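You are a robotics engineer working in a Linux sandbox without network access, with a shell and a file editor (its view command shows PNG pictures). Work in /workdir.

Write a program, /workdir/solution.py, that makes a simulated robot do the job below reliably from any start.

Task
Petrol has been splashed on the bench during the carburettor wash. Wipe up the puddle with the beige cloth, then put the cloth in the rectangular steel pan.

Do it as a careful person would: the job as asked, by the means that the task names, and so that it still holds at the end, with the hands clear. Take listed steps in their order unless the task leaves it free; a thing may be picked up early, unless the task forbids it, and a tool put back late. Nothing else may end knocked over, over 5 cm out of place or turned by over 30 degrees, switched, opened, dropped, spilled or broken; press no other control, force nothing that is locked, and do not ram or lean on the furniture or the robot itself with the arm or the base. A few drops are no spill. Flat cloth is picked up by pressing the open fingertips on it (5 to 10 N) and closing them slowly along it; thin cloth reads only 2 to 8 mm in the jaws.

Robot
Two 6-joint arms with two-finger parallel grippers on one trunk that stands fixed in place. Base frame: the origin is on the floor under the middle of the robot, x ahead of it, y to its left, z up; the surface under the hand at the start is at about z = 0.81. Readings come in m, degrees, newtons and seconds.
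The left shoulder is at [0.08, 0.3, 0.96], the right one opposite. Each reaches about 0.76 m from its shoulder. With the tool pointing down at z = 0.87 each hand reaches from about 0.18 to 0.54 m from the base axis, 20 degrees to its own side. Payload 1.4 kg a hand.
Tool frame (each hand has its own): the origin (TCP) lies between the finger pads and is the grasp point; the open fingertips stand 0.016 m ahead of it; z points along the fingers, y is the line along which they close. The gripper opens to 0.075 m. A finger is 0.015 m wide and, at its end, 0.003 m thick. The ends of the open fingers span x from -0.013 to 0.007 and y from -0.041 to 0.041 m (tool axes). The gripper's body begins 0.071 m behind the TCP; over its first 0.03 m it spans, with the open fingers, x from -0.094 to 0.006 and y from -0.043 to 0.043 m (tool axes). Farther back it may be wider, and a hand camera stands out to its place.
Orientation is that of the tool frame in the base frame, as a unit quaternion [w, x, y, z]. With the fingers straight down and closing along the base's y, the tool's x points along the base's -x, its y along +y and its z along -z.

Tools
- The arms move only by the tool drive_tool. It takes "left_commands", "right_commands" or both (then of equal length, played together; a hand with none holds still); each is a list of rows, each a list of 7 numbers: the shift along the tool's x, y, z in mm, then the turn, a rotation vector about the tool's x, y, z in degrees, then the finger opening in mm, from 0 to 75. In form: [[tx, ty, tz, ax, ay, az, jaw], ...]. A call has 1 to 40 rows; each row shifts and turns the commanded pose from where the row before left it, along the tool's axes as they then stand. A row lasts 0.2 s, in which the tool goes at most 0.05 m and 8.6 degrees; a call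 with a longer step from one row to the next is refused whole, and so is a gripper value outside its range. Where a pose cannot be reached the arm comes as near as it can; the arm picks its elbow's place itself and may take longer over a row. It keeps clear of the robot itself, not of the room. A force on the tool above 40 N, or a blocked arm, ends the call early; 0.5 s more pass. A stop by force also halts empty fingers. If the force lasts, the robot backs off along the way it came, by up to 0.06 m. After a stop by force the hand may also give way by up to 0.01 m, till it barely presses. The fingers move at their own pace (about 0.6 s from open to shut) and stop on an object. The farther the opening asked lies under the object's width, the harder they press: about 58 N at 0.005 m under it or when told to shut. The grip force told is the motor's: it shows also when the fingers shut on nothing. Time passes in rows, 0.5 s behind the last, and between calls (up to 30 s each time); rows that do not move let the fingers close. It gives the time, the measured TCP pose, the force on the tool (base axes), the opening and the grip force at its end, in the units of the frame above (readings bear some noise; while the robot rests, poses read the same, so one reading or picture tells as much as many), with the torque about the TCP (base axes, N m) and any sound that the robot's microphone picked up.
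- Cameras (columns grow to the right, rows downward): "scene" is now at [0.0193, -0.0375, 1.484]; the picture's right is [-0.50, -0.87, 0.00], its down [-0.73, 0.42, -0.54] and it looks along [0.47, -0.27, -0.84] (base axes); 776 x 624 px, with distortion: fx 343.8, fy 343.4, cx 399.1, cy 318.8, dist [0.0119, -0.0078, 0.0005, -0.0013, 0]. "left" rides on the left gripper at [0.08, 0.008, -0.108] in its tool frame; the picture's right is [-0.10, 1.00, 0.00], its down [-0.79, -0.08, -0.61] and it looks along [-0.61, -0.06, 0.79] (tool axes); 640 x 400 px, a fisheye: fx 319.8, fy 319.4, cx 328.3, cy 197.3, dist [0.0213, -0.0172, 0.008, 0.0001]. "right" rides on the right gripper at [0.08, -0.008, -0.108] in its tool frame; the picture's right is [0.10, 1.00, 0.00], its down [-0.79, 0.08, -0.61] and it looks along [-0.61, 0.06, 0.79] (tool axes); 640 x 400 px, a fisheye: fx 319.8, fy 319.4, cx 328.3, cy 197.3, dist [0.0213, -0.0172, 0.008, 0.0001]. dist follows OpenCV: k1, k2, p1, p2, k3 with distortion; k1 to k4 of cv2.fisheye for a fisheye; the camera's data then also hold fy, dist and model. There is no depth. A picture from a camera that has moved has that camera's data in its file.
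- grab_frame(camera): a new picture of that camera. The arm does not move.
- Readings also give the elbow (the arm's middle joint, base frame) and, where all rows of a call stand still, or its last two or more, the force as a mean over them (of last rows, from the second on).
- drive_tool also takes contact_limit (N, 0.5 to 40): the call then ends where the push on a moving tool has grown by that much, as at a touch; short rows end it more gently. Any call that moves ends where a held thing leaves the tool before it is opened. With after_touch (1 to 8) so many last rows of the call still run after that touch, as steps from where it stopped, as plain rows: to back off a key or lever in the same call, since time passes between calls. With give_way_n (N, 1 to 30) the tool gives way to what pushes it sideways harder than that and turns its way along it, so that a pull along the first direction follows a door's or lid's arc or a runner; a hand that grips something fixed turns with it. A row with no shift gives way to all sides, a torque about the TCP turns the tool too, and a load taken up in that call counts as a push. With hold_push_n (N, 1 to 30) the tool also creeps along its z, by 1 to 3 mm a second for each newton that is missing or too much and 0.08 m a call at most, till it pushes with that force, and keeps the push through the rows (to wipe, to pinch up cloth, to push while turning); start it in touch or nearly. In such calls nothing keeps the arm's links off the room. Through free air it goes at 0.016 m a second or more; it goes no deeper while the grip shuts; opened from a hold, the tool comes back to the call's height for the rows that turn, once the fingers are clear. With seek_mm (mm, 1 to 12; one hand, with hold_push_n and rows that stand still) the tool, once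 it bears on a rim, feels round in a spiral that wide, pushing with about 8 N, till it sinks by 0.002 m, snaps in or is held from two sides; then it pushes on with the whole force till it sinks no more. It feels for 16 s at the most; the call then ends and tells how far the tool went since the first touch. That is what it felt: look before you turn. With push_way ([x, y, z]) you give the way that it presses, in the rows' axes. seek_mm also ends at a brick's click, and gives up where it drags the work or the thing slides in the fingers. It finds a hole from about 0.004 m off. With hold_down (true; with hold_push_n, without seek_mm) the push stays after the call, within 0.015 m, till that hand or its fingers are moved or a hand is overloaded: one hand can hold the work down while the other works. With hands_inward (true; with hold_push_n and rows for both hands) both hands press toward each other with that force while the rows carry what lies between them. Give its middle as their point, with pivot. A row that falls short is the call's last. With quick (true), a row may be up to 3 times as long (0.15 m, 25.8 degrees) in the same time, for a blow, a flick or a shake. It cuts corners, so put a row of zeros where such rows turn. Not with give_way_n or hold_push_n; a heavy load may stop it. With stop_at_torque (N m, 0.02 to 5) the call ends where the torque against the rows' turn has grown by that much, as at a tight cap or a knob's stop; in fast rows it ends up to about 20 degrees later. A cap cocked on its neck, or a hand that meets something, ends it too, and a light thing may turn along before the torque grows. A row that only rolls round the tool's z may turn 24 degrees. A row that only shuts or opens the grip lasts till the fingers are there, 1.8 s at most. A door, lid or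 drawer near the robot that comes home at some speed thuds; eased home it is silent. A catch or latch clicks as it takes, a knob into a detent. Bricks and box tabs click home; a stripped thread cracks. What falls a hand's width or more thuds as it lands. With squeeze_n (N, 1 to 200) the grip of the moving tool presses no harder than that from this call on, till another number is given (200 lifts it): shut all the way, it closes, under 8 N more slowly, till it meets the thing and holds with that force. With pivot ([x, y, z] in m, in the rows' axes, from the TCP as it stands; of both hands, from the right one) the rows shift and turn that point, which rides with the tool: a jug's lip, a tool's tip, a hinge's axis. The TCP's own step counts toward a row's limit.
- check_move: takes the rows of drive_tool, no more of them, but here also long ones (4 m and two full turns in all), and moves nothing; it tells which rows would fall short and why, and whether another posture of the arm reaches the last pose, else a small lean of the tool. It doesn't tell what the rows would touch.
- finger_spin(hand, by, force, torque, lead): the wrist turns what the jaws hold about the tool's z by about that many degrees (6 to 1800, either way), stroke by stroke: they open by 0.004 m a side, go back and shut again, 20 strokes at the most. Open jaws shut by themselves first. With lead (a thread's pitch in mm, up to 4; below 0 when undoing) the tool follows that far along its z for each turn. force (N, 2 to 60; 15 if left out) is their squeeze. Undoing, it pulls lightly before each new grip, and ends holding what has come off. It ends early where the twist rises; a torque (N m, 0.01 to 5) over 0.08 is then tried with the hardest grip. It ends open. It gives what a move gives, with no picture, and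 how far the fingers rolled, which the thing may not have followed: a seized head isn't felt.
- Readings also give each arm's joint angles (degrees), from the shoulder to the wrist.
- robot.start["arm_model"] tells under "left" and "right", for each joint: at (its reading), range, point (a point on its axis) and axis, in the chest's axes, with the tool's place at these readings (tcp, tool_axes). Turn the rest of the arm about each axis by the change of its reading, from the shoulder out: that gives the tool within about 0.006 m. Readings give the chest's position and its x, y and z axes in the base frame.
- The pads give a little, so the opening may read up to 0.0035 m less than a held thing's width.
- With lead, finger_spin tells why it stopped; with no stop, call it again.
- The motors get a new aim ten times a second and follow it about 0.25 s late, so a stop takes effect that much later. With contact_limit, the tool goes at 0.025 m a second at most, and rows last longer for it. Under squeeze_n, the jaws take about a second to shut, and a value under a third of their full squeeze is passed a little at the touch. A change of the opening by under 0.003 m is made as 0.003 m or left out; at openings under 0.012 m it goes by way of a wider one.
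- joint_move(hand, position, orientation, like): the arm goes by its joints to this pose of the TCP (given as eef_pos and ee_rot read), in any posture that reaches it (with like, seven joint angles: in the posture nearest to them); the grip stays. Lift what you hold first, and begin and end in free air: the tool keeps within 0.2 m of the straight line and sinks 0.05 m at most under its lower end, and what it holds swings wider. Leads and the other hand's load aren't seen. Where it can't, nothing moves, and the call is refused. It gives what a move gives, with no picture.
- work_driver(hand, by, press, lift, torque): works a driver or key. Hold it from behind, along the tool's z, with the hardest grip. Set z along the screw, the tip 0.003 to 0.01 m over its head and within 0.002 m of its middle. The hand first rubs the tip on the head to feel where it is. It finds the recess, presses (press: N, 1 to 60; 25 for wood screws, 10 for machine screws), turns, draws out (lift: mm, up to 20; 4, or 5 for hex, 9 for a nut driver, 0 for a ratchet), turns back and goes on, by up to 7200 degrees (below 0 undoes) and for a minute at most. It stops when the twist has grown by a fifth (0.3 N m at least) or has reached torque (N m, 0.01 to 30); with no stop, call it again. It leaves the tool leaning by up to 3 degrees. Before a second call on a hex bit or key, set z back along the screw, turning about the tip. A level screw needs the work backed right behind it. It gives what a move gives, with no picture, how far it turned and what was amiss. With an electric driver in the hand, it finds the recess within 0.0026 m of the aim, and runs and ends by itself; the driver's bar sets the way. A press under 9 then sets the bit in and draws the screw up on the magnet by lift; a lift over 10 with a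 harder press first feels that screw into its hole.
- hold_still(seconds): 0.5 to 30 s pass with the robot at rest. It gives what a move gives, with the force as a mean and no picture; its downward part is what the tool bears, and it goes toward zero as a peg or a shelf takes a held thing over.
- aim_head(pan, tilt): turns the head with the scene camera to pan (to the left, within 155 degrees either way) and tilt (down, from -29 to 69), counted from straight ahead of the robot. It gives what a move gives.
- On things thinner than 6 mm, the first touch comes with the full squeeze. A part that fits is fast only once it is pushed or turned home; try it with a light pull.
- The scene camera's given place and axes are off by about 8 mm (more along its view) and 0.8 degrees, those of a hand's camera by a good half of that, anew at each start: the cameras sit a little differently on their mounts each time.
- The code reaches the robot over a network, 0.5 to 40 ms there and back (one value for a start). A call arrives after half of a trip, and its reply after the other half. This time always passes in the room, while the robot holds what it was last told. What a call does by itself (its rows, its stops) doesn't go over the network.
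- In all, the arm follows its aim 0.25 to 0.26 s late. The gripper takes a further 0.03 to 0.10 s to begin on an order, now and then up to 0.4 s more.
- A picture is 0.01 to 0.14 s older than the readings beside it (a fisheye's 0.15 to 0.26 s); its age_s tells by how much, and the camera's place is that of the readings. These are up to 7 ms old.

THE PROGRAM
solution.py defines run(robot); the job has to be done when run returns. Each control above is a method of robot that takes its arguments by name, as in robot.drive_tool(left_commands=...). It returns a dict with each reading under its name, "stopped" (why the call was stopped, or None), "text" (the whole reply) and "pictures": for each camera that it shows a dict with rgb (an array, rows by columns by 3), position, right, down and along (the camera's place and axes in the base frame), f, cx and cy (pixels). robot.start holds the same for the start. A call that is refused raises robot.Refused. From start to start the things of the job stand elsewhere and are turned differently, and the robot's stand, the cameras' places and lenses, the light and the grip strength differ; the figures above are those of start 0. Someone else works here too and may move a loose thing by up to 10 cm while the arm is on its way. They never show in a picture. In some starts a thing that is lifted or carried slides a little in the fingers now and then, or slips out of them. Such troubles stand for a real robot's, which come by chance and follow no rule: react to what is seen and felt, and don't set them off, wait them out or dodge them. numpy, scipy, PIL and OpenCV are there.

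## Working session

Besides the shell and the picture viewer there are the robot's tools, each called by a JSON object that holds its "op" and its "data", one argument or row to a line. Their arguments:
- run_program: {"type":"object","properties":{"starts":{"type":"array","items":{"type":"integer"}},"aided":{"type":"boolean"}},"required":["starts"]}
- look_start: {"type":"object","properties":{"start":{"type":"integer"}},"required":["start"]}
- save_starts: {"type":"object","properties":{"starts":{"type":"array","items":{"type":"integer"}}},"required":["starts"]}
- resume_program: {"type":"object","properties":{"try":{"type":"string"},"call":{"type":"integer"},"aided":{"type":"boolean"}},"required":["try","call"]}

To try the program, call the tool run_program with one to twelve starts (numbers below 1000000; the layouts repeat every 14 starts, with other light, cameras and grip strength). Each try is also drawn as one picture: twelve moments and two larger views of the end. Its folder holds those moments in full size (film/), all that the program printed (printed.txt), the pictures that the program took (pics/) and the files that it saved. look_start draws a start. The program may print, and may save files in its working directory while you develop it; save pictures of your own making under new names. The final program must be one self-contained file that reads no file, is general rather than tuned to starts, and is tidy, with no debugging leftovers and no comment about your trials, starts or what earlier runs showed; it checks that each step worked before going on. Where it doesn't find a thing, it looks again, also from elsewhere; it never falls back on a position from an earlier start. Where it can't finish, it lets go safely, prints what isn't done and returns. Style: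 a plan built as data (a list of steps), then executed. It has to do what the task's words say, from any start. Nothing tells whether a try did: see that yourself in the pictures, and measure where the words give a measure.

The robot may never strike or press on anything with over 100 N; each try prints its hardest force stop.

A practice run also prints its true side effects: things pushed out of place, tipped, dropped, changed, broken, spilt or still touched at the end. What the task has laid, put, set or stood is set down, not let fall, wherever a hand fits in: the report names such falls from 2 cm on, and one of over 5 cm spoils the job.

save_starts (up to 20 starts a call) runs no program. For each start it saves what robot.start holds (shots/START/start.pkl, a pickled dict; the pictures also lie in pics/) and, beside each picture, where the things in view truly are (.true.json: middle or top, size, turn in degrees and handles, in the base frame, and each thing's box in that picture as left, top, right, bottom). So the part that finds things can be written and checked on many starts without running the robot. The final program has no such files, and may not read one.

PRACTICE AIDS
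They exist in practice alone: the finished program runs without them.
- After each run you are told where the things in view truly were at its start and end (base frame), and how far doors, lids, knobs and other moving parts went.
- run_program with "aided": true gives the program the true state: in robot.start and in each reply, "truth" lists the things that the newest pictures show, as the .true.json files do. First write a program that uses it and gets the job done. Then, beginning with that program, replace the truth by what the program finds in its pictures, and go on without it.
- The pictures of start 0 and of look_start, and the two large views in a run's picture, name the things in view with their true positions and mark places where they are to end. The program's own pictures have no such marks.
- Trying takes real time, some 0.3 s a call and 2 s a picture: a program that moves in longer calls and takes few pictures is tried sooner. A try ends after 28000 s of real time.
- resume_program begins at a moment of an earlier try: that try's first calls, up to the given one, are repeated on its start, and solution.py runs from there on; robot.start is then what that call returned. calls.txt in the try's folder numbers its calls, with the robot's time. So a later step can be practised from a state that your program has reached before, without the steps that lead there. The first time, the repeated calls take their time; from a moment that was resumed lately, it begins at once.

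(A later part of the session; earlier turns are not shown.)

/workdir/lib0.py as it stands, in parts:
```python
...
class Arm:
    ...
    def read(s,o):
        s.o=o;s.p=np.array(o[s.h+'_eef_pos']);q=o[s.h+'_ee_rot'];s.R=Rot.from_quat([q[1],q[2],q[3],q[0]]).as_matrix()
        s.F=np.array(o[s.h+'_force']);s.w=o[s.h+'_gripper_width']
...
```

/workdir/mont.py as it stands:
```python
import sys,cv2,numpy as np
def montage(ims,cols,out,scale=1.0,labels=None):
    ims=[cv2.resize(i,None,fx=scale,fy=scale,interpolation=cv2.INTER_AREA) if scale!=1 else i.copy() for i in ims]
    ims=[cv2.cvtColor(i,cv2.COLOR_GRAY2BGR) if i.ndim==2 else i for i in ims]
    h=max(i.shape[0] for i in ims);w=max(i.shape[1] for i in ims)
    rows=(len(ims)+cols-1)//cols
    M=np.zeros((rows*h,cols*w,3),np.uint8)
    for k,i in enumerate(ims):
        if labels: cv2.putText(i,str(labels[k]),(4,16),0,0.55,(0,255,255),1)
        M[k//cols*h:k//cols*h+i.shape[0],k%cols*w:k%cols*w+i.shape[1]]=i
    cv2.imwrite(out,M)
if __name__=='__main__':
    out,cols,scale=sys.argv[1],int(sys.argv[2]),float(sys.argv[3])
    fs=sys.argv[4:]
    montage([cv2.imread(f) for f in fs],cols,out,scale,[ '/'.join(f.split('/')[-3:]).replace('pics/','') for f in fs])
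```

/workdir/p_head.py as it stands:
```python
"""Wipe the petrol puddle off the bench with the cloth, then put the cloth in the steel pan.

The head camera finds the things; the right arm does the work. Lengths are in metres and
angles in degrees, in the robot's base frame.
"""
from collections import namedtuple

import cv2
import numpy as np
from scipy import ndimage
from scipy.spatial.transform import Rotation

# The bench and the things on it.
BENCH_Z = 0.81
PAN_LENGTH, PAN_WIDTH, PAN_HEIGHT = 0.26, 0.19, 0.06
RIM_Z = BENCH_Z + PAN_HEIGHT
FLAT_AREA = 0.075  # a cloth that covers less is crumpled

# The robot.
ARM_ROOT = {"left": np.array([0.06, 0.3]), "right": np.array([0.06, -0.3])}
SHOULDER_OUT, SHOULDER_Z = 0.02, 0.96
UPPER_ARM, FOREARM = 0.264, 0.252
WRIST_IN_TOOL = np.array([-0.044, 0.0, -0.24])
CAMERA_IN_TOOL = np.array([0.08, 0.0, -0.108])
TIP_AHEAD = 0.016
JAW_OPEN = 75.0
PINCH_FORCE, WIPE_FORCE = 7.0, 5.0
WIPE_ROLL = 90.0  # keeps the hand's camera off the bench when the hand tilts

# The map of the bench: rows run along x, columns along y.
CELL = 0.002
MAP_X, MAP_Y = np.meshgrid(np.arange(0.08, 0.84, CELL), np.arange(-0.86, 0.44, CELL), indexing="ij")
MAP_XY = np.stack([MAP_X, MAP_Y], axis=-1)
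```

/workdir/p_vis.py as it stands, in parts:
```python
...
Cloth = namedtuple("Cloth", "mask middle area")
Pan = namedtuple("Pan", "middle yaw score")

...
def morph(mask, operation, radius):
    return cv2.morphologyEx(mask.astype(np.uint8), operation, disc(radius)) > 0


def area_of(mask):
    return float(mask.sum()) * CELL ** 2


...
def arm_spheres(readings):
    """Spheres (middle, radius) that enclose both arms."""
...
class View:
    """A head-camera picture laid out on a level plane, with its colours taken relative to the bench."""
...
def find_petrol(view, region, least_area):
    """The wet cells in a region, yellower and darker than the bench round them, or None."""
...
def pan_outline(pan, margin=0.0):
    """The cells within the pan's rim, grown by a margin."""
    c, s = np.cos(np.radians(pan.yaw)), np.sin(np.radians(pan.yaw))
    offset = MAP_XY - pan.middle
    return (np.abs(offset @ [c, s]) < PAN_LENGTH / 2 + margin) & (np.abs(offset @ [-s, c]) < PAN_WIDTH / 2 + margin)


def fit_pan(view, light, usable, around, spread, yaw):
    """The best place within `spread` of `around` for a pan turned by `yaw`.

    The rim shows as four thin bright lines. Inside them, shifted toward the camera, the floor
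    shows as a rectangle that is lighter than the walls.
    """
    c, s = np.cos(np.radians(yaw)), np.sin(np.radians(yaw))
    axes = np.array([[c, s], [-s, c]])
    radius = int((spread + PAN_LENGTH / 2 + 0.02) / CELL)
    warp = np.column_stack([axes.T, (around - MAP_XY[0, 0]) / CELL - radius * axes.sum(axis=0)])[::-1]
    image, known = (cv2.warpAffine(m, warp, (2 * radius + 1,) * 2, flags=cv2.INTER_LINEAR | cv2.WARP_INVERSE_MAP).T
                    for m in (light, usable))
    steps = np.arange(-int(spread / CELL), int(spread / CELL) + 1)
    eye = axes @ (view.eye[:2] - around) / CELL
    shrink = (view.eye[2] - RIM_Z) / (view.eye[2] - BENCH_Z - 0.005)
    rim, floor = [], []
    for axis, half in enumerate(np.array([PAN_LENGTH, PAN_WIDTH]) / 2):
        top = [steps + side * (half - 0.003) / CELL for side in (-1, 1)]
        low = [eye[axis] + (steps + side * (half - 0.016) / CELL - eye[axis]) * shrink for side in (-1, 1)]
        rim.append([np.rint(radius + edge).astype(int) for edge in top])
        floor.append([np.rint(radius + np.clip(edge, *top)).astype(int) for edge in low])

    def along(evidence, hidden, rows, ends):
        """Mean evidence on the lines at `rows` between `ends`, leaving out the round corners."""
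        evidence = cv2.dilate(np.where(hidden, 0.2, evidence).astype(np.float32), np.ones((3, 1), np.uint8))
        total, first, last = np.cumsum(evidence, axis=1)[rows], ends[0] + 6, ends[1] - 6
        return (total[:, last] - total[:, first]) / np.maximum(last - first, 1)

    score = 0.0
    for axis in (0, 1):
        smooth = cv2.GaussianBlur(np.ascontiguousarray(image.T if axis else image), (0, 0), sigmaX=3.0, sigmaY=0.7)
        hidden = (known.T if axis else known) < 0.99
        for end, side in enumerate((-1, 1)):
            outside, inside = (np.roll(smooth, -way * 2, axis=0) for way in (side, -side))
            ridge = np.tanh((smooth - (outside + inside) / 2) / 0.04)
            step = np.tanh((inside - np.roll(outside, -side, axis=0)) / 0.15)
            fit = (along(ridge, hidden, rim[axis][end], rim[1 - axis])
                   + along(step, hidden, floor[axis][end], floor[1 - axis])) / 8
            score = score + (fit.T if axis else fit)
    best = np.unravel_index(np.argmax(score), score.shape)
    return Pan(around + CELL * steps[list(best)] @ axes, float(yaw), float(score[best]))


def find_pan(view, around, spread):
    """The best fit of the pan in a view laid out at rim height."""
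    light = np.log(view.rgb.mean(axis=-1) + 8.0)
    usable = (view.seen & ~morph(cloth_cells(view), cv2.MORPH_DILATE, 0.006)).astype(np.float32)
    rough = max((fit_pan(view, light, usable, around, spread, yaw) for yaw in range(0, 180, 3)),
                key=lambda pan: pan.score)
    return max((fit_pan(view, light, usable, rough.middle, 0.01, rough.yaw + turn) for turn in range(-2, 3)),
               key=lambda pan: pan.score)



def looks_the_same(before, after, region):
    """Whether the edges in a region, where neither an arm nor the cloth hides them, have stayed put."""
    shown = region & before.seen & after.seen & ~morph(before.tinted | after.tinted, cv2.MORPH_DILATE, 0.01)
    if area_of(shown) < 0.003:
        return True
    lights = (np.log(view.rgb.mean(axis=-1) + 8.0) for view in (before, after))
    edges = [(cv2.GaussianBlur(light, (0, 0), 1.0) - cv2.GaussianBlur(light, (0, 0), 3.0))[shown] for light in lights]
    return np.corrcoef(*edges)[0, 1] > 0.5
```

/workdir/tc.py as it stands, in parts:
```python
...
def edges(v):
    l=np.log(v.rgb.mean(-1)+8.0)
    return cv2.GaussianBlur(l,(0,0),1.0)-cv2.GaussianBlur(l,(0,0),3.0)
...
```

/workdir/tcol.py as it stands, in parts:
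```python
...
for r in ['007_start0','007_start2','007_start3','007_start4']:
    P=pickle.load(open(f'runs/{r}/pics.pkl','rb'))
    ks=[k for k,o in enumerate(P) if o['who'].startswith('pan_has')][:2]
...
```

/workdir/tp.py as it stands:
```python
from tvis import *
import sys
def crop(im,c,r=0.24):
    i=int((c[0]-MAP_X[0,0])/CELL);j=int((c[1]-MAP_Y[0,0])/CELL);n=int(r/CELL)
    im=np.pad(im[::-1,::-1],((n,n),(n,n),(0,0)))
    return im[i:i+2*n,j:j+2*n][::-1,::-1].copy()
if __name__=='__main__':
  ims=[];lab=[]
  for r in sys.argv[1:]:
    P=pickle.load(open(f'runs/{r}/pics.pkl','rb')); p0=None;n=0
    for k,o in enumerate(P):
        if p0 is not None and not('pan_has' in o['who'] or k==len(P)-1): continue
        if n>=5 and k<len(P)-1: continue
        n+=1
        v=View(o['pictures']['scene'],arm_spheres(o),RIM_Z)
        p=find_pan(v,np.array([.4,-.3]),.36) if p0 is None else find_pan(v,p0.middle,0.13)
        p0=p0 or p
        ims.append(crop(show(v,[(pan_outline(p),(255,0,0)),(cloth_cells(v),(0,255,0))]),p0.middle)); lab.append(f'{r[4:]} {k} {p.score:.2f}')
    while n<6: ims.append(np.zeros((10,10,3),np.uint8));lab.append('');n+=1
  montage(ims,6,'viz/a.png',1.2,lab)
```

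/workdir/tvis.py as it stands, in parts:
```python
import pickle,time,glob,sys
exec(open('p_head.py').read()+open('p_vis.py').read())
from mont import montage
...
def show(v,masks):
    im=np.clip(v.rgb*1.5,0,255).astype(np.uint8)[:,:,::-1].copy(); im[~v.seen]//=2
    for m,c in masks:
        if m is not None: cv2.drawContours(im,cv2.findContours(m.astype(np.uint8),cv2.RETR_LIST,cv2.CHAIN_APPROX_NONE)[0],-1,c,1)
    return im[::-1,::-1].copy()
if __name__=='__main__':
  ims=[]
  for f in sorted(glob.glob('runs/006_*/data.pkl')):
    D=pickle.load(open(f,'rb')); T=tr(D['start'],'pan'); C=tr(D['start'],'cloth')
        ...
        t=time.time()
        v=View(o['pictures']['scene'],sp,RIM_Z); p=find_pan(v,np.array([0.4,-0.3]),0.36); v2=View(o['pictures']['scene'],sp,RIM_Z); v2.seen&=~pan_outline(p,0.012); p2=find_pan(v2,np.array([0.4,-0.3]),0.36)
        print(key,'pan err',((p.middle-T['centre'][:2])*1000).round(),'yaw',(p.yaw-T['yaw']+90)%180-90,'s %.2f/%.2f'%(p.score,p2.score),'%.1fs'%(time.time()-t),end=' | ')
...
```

View /workdir/viz/a.png

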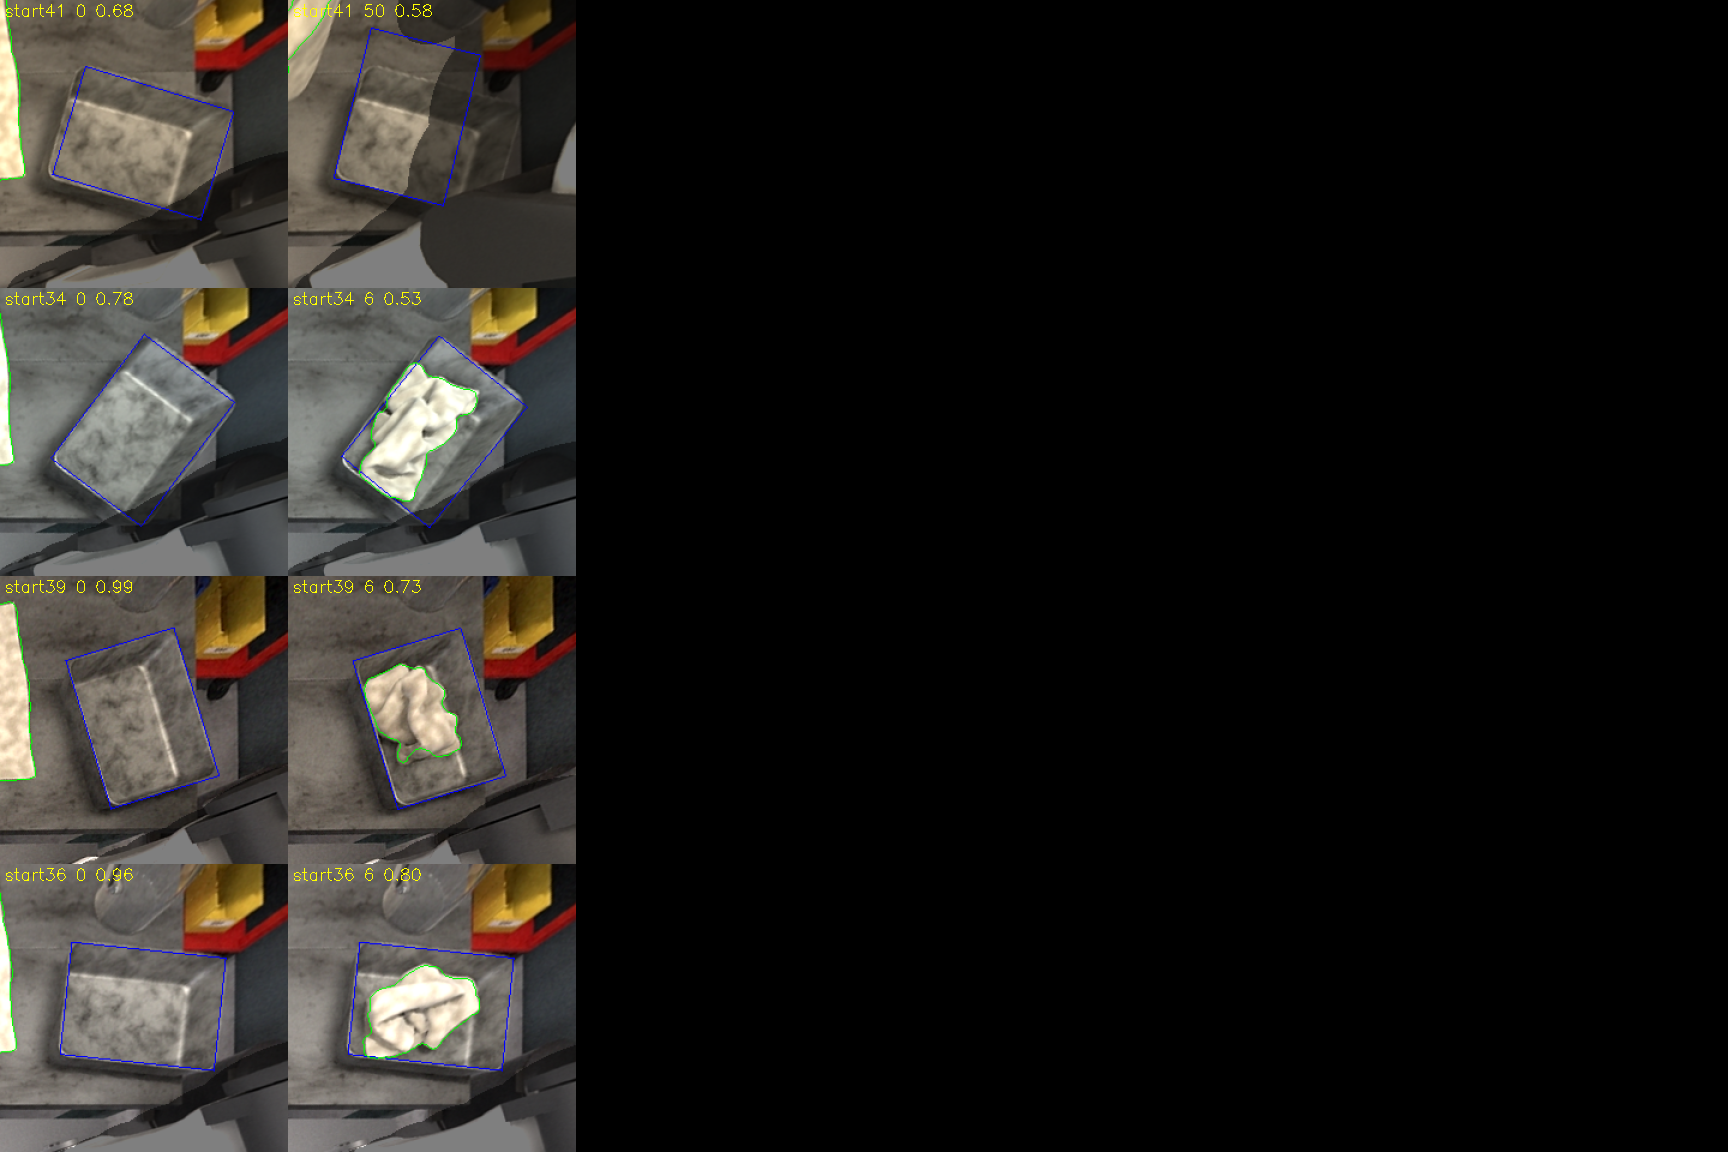

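```bash
cd /workdir && cp p_vis.py p_vis_old.py && python3 - <<'EOF'
v=open('p_vis.py').read()
a=v.index("def fit_pan"); 
v=v[:a]+'''def fit_pan(view, light, usable, around, spread, yaw):
    """The best place within `spread` of `around` for a pan turned by `yaw`.

    The rim shows as four thin bright lines. Inside them, shifted toward the camera, the floor
    shows as a rectangle that is lighter than the walls. The camera's mounting error can make
    either side look a little longer or shorter.
    """
    c, s = np.cos(np.radians(yaw)), np.sin(np.radians(yaw))
    axes = np.array([[c, s], [-s, c]])
    radius = int((spread + PAN_LENGTH / 2 + 0.02) / CELL)
    warp = np.column_stack([axes.T, (around - MAP_XY[0, 0]) / CELL - radius * axes.sum(axis=0)])[::-1]
    image, known = (cv2.warpAffine(m, warp, (2 * radius + 1,) * 2, flags=cv2.INTER_LINEAR | cv2.WARP_INVERSE_MAP).T
                    for m in (light, usable))
    steps = np.arange(-int(spread / CELL), int(spread / CELL) + 1)
    eye = axes @ (view.eye[:2] - around) / CELL
    shrink = (view.eye[2] - RIM_Z) / (view.eye[2] - BENCH_Z - 0.005)

    def lines(axis, stretch=1.0):
        """For each place along an axis, the rows of the two rim lines and of the two floor edges."""
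        half = stretch * (PAN_LENGTH, PAN_WIDTH)[axis] / 2
        rim = [steps + side * (half - 0.003) / CELL for side in (-1, 1)]
        floor = [eye[axis] + (steps + side * (half - 0.016) / CELL - eye[axis]) * shrink for side in (-1, 1)]
        return np.rint(radius + np.array([*rim, *np.clip(floor, *rim)])).astype(int)

    def means(evidence, hidden, start, end):
        """Mean evidence on each row between the two ends, leaving out the round corners."""
        evidence = cv2.dilate(np.where(hidden, 0.2, evidence).astype(np.float32), np.ones((3, 1), np.uint8))
        total = np.cumsum(evidence, axis=1)
        return (total[:, end - 6] - total[:, start + 6]) / np.maximum(end - start - 12, 1).astype(np.float32)

    score = 0.0
    for axis in (0, 1):
        smooth = cv2.GaussianBlur(np.ascontiguousarray(image.T if axis else image), (0, 0), sigmaX=3.0, sigmaY=0.7)
        hidden, ends = (known.T if axis else known) < 0.99, lines(1 - axis)
        up, down = np.roll(smooth, 2, axis=0), np.roll(smooth, -2, axis=0)
        ridge = means(np.tanh((smooth - (up + down) / 2) / 0.04), hidden, *ends[:2])
        rise = means(np.tanh((down - np.roll(up, 1, axis=0)) / 0.15), hidden, *ends[2:])
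        fall = means(np.tanh((up - np.roll(down, -1, axis=0)) / 0.15), hidden, *ends[2:])
        fit = np.max([sum(evidence[rows] for evidence, rows in zip((ridge, ridge, rise, fall), lines(axis, stretch)))
                      for stretch in np.linspace(0.94, 1.06, 5)], axis=0) / 8
        score = score + (fit.T if axis else fit)
    best = np.unravel_index(np.argmax(score), score.shape)
    return Pan(around + CELL * steps[list(best)] @ axes, float(yaw), float(score[best]))


'''+v[v.index("def find_pan"):]
open('p_vis.py','w').write(v)
EOF
cat > tall.py <<'EOF'
from tvis import *
import sys, multiprocessing as mp
def one(r):
    cv2.setNumThreads(1)
    if '006' in r:
        D=pickle.load(open(r+'/data.pkl','rb')); P=[{**D['look'],'who':'first'},{**D['pan'],'who':'hover(empty)'}]
    else: P=pickle.load(open(r+'/pics.pkl','rb'))
    P=P if len(P)<10 else P[:8]
    out=r[5:]+': '; p0=None
    for k,o in enumerate(P):
        if k in(1,2) and '006' not in r: continue
        v=View(o['pictures']['scene'],arm_spheres(o),RIM_Z); t=time.time()
        p=find_pan(v,np.array([.4,-.3]),.36) if p0 is None else find_pan(v,p0.middle,.13)
        if p0 is None:
            p0=p; t=time.time()-t; v.seen&=~pan_outline(p,0.012); f=find_pan(v,np.array([.4,-.3]),.36)
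            out+=f'{p.middle.round(3)} {p.yaw} {p.score:.2f} false {f.score:.2f} {t:.1f}s'
        else:
            e=np.linalg.norm(p.middle-p0.middle)*1000; y=(p.yaw-p0.yaw+90)%180-90
            out+=f" | {o['who'].replace('search<','')[:7]} {p.score:.2f}"+(f' BAD({e:.0f},{y:.0f})' if e>10 or abs(y)>5 else '')
    return out
if __name__=='__main__':
    R=[r for p in sys.argv[1:] for r in sorted(glob.glob(f'runs/{p}*')) if glob.glob(r+'/*.pkl')]
    for o in mp.Pool(4).imap(one,R): print(o)
EOF
nproc; time python3 tall.py 006 007 008
```

```text
2
006_start0: [ 0.367 -0.527] 119.0 1.00 false 0.57 2.6s | hover(e 0.91
006_start1: [ 0.352 -0.52 ] 125.0 0.99 false 0.51 2.5s | hover(e 0.89
006_start10: [ 0.329 -0.47 ] 95.0 0.99 false 0.55 2.4s | hover(e 0.98
006_start11: [ 0.377 -0.514] 16.0 0.99 false 0.53 2.5s | hover(e 0.87
006_start12: [ 0.378 -0.524] 0.0 0.98 false 0.57 2.5s | hover(e 0.85
006_start2: [ 0.383 -0.458] 147.0 0.99 false 0.69 2.5s | hover(e 0.99
006_start3: [ 0.389 -0.554] 177.0 0.96 false 0.55 2.5s | hover(e 0.80
006_start4: [ 0.292 -0.52 ] 81.0 0.81 false 0.55 2.4s | hover(e 0.80
006_start5: [ 0.318 -0.474] 0.0 0.94 false 0.52 2.5s | hover(e 0.95
006_start6: [ 0.313 -0.519] 144.0 0.91 false 0.52 2.4s | hover(e 0.82
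006_start7: [ 0.355 -0.504] 8.0 0.97 false 0.55 2.4s | hover(e 0.90
006_start8: [ 0.343 -0.481] 84.0 0.98 false 0.58 2.5s | hover(e 0.95
007_start0: [ 0.368 -0.524] 119.0 0.99 false 0.53 2.5s | check_b 0.74 | pan_has 0.80 | pan_has 0.54 | pan_has 0.59 | pan_has 0.78
007_start2: [ 0.383 -0.458] 147.0 0.99 false 0.72 2.4s | check_b 0.94 | pan_has 0.86 | pan_has 0.66 | pan_has 0.70 | pan_has 0.86
007_start3: [ 0.389 -0.554] 178.0 0.98 false 0.54 2.4s | check_b 0.53 BAD(16,-1) | pan_has 0.70 | pan_has 0.52 BAD(12,-1) | check_p 0.79
007_start4: [ 0.294 -0.52 ] 80.0 0.84 false 0.56 2.6s | check_b 0.63 | pan_has 0.68 | pan_has 0.50 BAD(44,-90) | pan_has 0.60 | pan_has 0.65
008_start32: [ 0.302 -0.523] 80.0 0.87 false 0.55 2.5s | check_b 0.73 BAD(12,1) | hover_o 0.72 | put_clo 0.59 BAD(10,0) | check_p 0.69
008_start33: [ 0.304 -0.466] 0.0 0.92 false 0.52 2.5s | check_b 0.82 | hover_o 0.86 | put_clo 0.56 | check_p 0.78
008_start34: [ 0.331 -0.551] 143.0 0.94 false 0.52 2.4s | check_b 0.72 BAD(12,1) | hover_o 0.74 | put_clo 0.51 BAD(13,1) | check_p 0.64
008_start35: [ 0.326 -0.498] 8.0 0.95 false 0.59 2.6s | check_b 0.83 | hover_o 0.78 | put_clo 0.58 BAD(11,1) | check_p 0.74
008_start36: [ 0.364 -0.491] 84.0 0.99 false 0.60 2.4s | check_b 0.88 | hover_o 0.85 | put_clo 0.70 | check_p 0.84
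008_start38: [ 0.311 -0.49 ] 96.0 0.97 false 0.52 2.6s | check_b 0.86 | hover_o 0.78 | put_clo 0.62 | check_p 0.85
008_start39: [ 0.385 -0.494] 17.0 0.99 false 0.62 2.6s | check_b 0.92 | hover_o 0.74 | put_clo 0.53 BAD(155,-18) | check_p 0.75
008_start41: [ 0.328 -0.521] 75.0 0.93 false 0.50 2.5s | check_b 0.79 BAD(16,0) | hover_o 0.76 | hover_o 0.68 BAD(16,0) | hover_o 0.63 BAD(16,0) | hover_o 0.70 BAD(18,0)
real	0m45.080s
user	1m26.746s
sys	0m0.518s
```

```bash
cd /workdir && cat > tw.py <<'EOF'
from tvis import *
from tp import crop
import sys
ims=[];lab=[]
R=[r for p in sys.argv[1:] for r in sorted(glob.glob(f'runs/{p}*')) if glob.glob(r+'/pics.pkl')]
for r in R:
    P=pickle.load(open(r+'/pics.pkl','rb'))
    v0=View(P[0]['pictures']['scene'],arm_spheres(P[0]),BENCH_Z); w=find_petrol(v0,(MAP_X>0.2)&(MAP_Y>-0.3),0.001); c=MAP_XY[w].mean(0)
    v1=View(P[-1]['pictures']['scene'],arm_spheres(P[-1]),BENCH_Z)
    v2=View(P[-1]['pictures']['scene'],arm_spheres(P[-1]),RIM_Z); p=find_pan(View(P[0]['pictures']['scene'],arm_spheres(P[0]),RIM_Z),np.array([.35,-.5]),.15)
    f=lambda v,m: (show(v,m)*0.8).astype(np.uint8)
    ims+=[crop(f(v0,[(w,(0,0,255))]),c,.18),crop(f(v1,[]),c,.18),crop(f(v2,[(pan_outline(p),(255,0,0))]),p.middle,.18)]; lab+=[r[5:],'end','pan']
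montage(ims,6,'viz/a.png',1.4,lab)
EOF
python3 tw.py 008
```

```text
(no output)
```

View /workdir/viz/a.png

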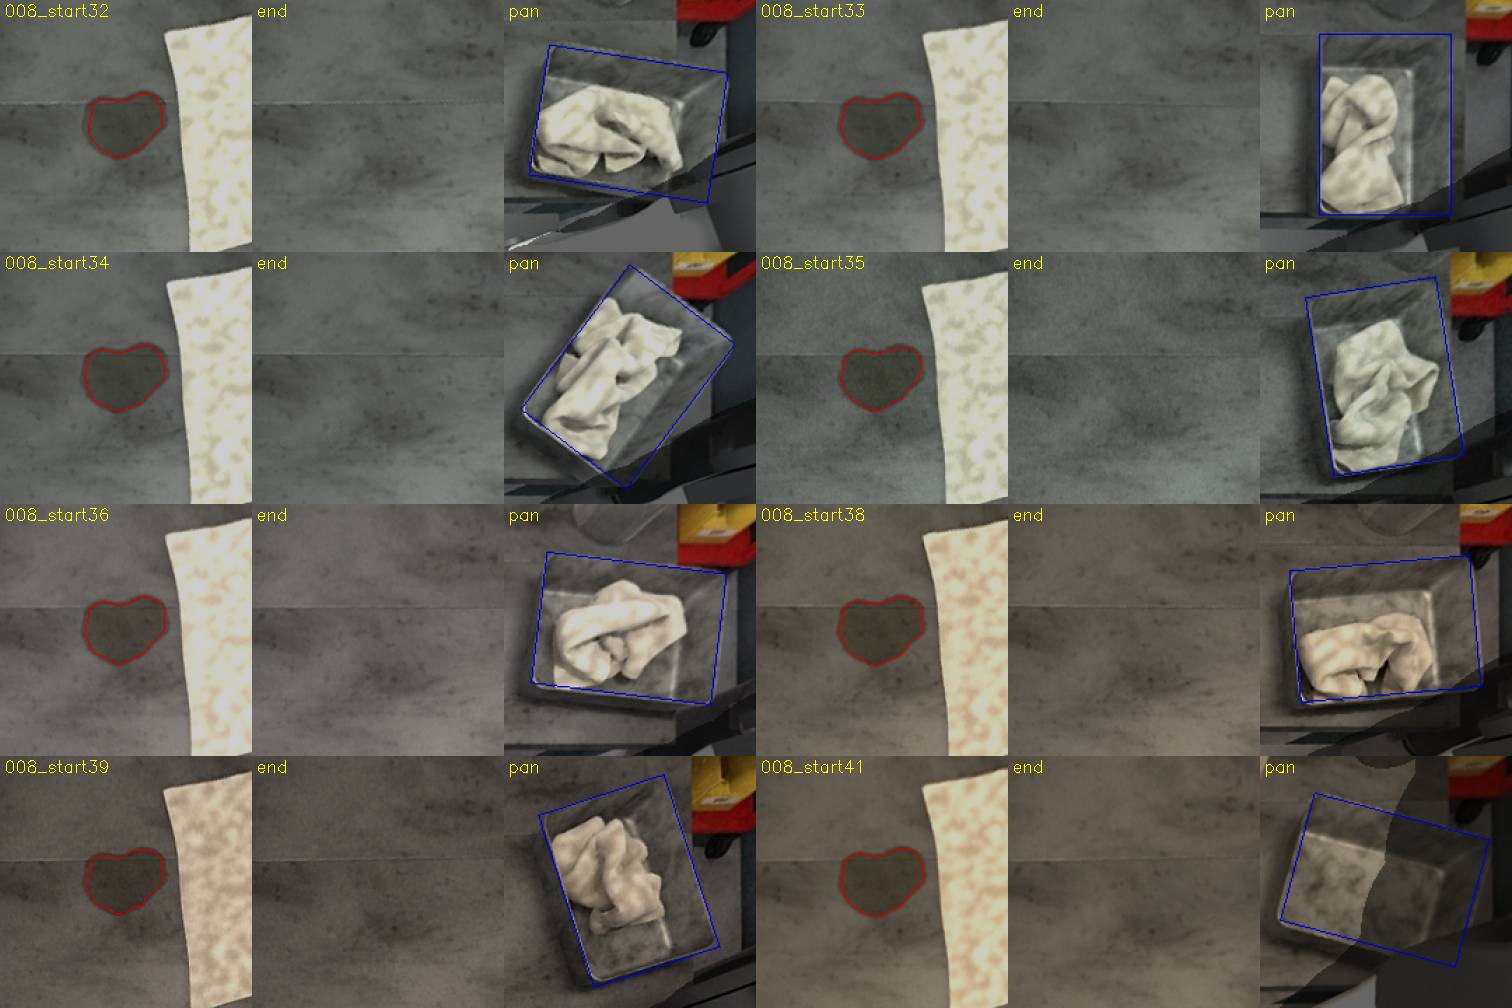

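View /workdir/runs/008_start34/film.png

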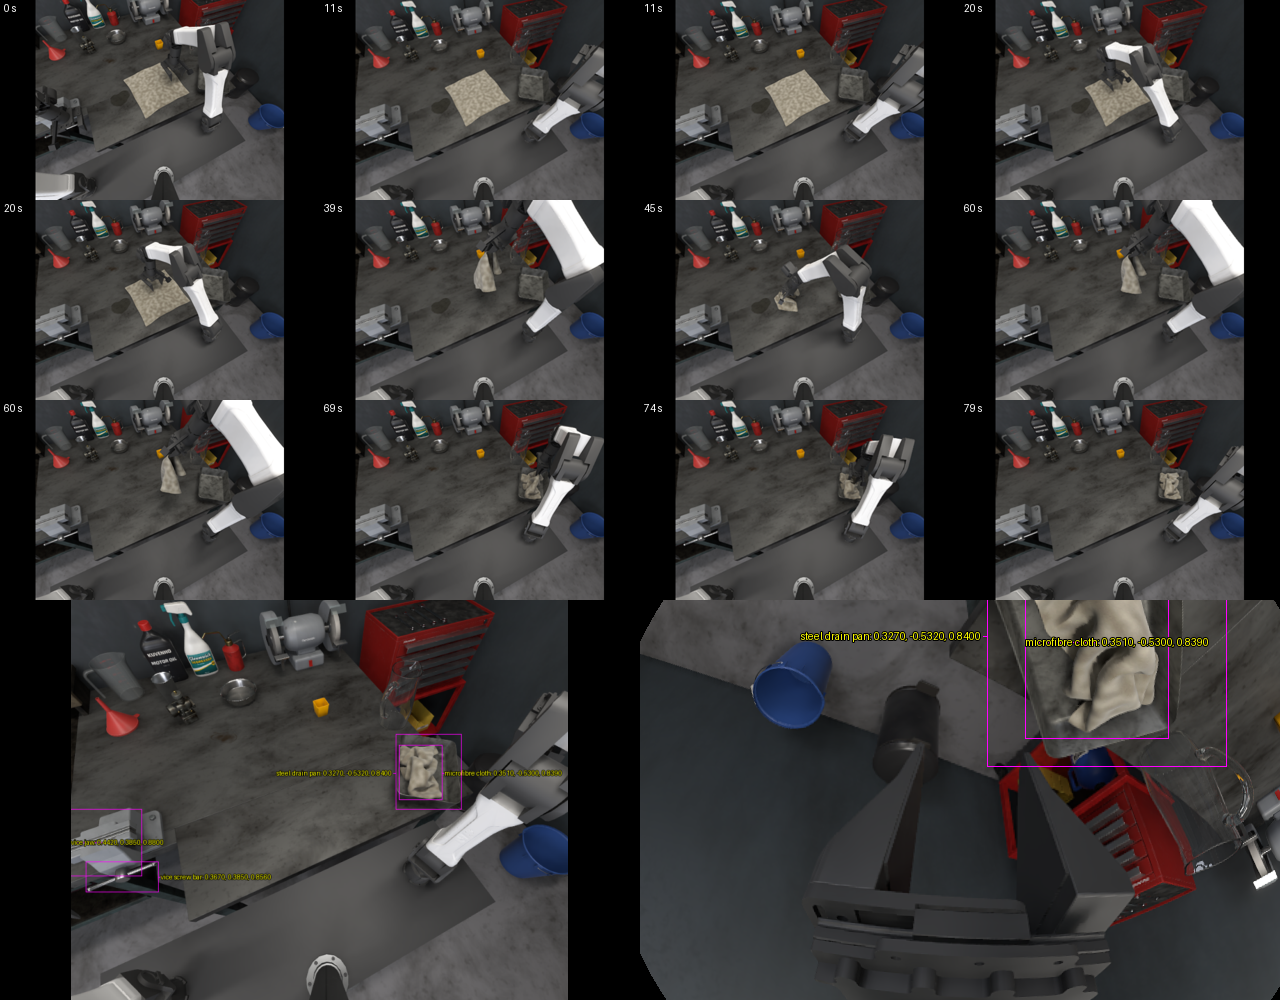

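```bash
cd /workdir && python3 - <<'EOF'
v=open('p_vis.py').read()
v=v.replace('Pan = namedtuple("Pan", "middle yaw score")','Pan = namedtuple("Pan", "middle yaw score view")')
v=v.replace("float(yaw), float(score[best]))","float(yaw), float(score[best]), view)")
a=v.index("def looks_the_same")
v=v[:a]+'''def has_moved(pan, before, after):
    """Whether the pan's edges differ between two views, where no arm or cloth hides them in either."""
    covered = before.tinted | before.gaudy | after.tinted | after.gaudy
    shown = pan_outline(pan, 0.01) & before.seen & after.seen & ~morph(covered, cv2.MORPH_DILATE, 0.01)
    if area_of(shown) < 0.002:
        return False
    lights = (np.log(view.rgb.mean(axis=-1) + 8.0) for view in (before, after))
    edges = [(cv2.GaussianBlur(light, (0, 0), 1.0) - cv2.GaussianBlur(light, (0, 0), 3.0))[shown] for light in lights]
    return np.corrcoef(*edges)[0, 1] < 0.55
'''
open('p_vis.py','w').write(v)
EOF
cat > tlike.py <<'EOF'
from tvis import *
import sys
src=open('p_vis.py').read().replace("return np.corrcoef(*edges)[0, 1] < 0.55","return '%.2f(%.0f)'%(np.corrcoef(*edges)[0, 1],area_of(shown)*1e4)")
exec(src)
R=[r for p in sys.argv[1:] for r in sorted(glob.glob(f'runs/{p}*')) if glob.glob(r+'/pics.pkl')]
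for r in R:
    P=pickle.load(open(r+'/pics.pkl','rb')); P=P if len(P)<10 else P[:8]
    V=[View(o['pictures']['scene'],arm_spheres(o),RIM_Z) for o in P]
    p=find_pan(V[0],np.array([.35,-.5]),.1)
    print(r[5:],[ (P[k]['who'].replace('search<','')[:7],has_moved(p,V[0],V[k])) for k in range(1,len(P))],'low/hover',has_moved(p,V[4],V[5]))
EOF
python3 tlike.py 007 008
```

```text
007_start0 [('pick_up', '0.97(541)'), ('pick_up', '0.97(212)'), ('check_b', '0.96(386)'), ('pan_has', '0.94(403)'), ('pan_has', '0.95(161)'), ('pan_has', '0.95(231)'), ('pan_has', '0.94(389)')] low/hover 0.94(165)
007_start2 [('pick_up', '0.97(556)'), ('pick_up', '0.97(257)'), ('check_b', '0.96(533)'), ('pan_has', '0.88(487)'), ('pan_has', '0.94(205)'), ('pan_has', '0.90(361)'), ('pan_has', '0.93(471)')] low/hover 0.88(204)
007_start3 [('pick_up', '1.00(547)'), ('pick_up', '0.98(296)'), ('check_b', '0.98(182)'), ('pan_has', '0.97(406)'), ('pan_has', '0.97(150)'), ('check_p', '0.98(241)')] low/hover 0.98(150)
007_start4 [('pick_up', '0.94(517)'), ('pick_up', '0.94(283)'), ('check_b', '0.93(316)'), ('pan_has', '0.87(350)'), ('pan_has', '0.88(112)'), ('pan_has', '0.93(273)'), ('pan_has', '0.88(335)')] low/hover 0.92(108)
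008_start32 [('pick_up', '0.99(526)'), ('pick_up', '0.99(309)'), ('check_b', '0.98(403)'), ('hover_o', '0.81(393)'), ('put_clo', '0.95(112)'), ('check_p', '0.98(250)')] low/hover 0.96(112)
008_start33 [('pick_up', '0.99(545)'), ('pick_up', '0.98(186)'), ('check_b', '0.98(492)'), ('hover_o', '0.94(447)'), ('put_clo', '0.94(130)'), ('check_p', '0.98(278)')] low/hover 0.96(119)
008_start34 [('pick_up', '1.00(539)'), ('pick_up', '0.99(376)'), ('check_b', '0.98(355)'), ('hover_o', '0.96(396)'), ('put_clo', '0.97(89)'), ('check_p', '0.98(226)')] low/hover 0.97(89)
008_start35 [('pick_up', '0.97(511)'), ('pick_up', '0.96(152)'), ('check_b', '0.96(428)'), ('hover_o', '0.93(435)'), ('put_clo', '0.90(117)'), ('check_p', '0.94(180)')] low/hover 0.93(122)
008_start36 [('pick_up', '0.99(563)'), ('pick_up', '0.98(384)'), ('check_b', '0.98(485)'), ('hover_o', '0.95(453)'), ('put_clo', '0.96(195)'), ('check_p', '0.97(294)')] low/hover 0.96(194)
008_start38 [('pick_up', '0.99(558)'), ('pick_up', '0.99(253)'), ('check_b', '0.98(488)'), ('hover_o', '0.90(374)'), ('put_clo', '0.95(145)'), ('check_p', '0.98(308)')] low/hover 0.97(138)
008_start39 [('pick_up', '0.97(562)'), ('pick_up', '0.95(209)'), ('check_b', '0.95(508)'), ('hover_o', '0.75(478)'), ('put_clo', '0.53(115)'), ('check_p', '0.95(320)')] low/hover 0.55(112)
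008_start41 [('pick_up', '0.99(557)'), ('pick_up', '0.99(287)'), ('check_b', '0.98(440)'), ('hover_o', '0.92(404)'), ('hover_o', '0.86(419)'), ('hover_o', '0.98(263)'), ('hover_o', '0.89(399)')] low/hover 0.88(341)
```

```bash
cd /workdir && cat > tlike.py <<'EOF'
from tvis import *
import sys,copy
def like(pan,before,after,sh=(0,0)):
    covered = before.tinted | before.gaudy | after.tinted | after.gaudy
    shown = pan_outline(pan, 0.01) & before.seen & after.seen & ~morph(covered, cv2.MORPH_DILATE, 0.01)
    lights = [np.log(view.rgb.mean(axis=-1) + 8.0) for view in (before, after)]
    lights[0]=np.roll(lights[0],sh,(0,1))
    edges = [np.tanh((cv2.GaussianBlur(light, (0, 0), 1.0) - cv2.GaussianBlur(light, (0, 0), 3.0))[shown]/0.03) for light in lights]
    return np.corrcoef(*edges)[0, 1]
R=[r for p in sys.argv[1:] for r in sorted(glob.glob(f'runs/{p}*')) if glob.glob(r+'/pics.pkl')]
for r in R:
    P=pickle.load(open(r+'/pics.pkl','rb')); P=P if len(P)<10 else P[:8]
    V=[View(o['pictures']['scene'],arm_spheres(o),RIM_Z) for o in P]
    p=find_pan(V[0],np.array([.35,-.5]),.1)
    c,s=np.cos(np.radians(p.yaw)),np.sin(np.radians(p.yaw))
    S=[(int(round(k*a)),int(round(k*b))) for k in (10,-10,25,-25) for a,b in ((c,s),(-s,c))]
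    print(r[5:],' '.join('%.2f'%like(p,V[0],V[k]) for k in range(1,len(P))),'| shifted max: hover %.2f low %.2f'%tuple(max(like(p,V[0],V[k],sh) for sh in S) for k in (4,5)))
EOF
python3 tlike.py 007 008
```

```text
007_start0 0.94 0.94 0.92 0.88 0.90 0.90 0.88 | shifted max: hover 0.29 low 0.43
007_start2 0.94 0.93 0.93 0.87 0.89 0.92 0.88 | shifted max: hover 0.19 low 0.38
007_start3 0.99 0.97 0.98 0.95 0.95 0.95 | shifted max: hover 0.15 low 0.27
007_start4 0.89 0.87 0.89 0.83 0.84 0.88 0.82 | shifted max: hover 0.17 low 0.33
008_start32 0.99 0.97 0.97 0.84 0.95 0.96 | shifted max: hover 0.17 low 0.32
008_start33 0.98 0.97 0.97 0.92 0.91 0.96 | shifted max: hover 0.16 low 0.34
008_start34 0.99 0.98 0.98 0.93 0.95 0.97 | shifted max: hover 0.13 low 0.44
008_start35 0.91 0.92 0.90 0.86 0.82 0.88 | shifted max: hover 0.09 low 0.21
008_start36 0.97 0.97 0.96 0.93 0.94 0.95 | shifted max: hover 0.22 low 0.31
008_start38 0.98 0.98 0.96 0.88 0.94 0.97 | shifted max: hover 0.25 low 0.36
008_start39 0.93 0.91 0.91 0.73 0.60 0.90 | shifted max: hover 0.16 low 0.28
008_start41 0.98 0.98 0.97 0.92 0.85 0.97 0.87 | shifted max: hover 0.18 low 0.16
```

```bash
cd /workdir && cat > t39.py <<'EOF'
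from tvis import *
from tp import crop
P=pickle.load(open('runs/008_start39/pics.pkl','rb'))
V=[View(o['pictures']['scene'],arm_spheres(o),RIM_Z) for o in P]
p=find_pan(V[0],np.array([.35,-.5]),.1)
ims=[crop(show(V[k],[(V[k].tinted,(0,255,0))]),p.middle,.2) for k in (0,4,5,6)]
montage(ims,4,'viz/a.png',2)
EOF
python3 t39.py
```

```text
(no output)
```

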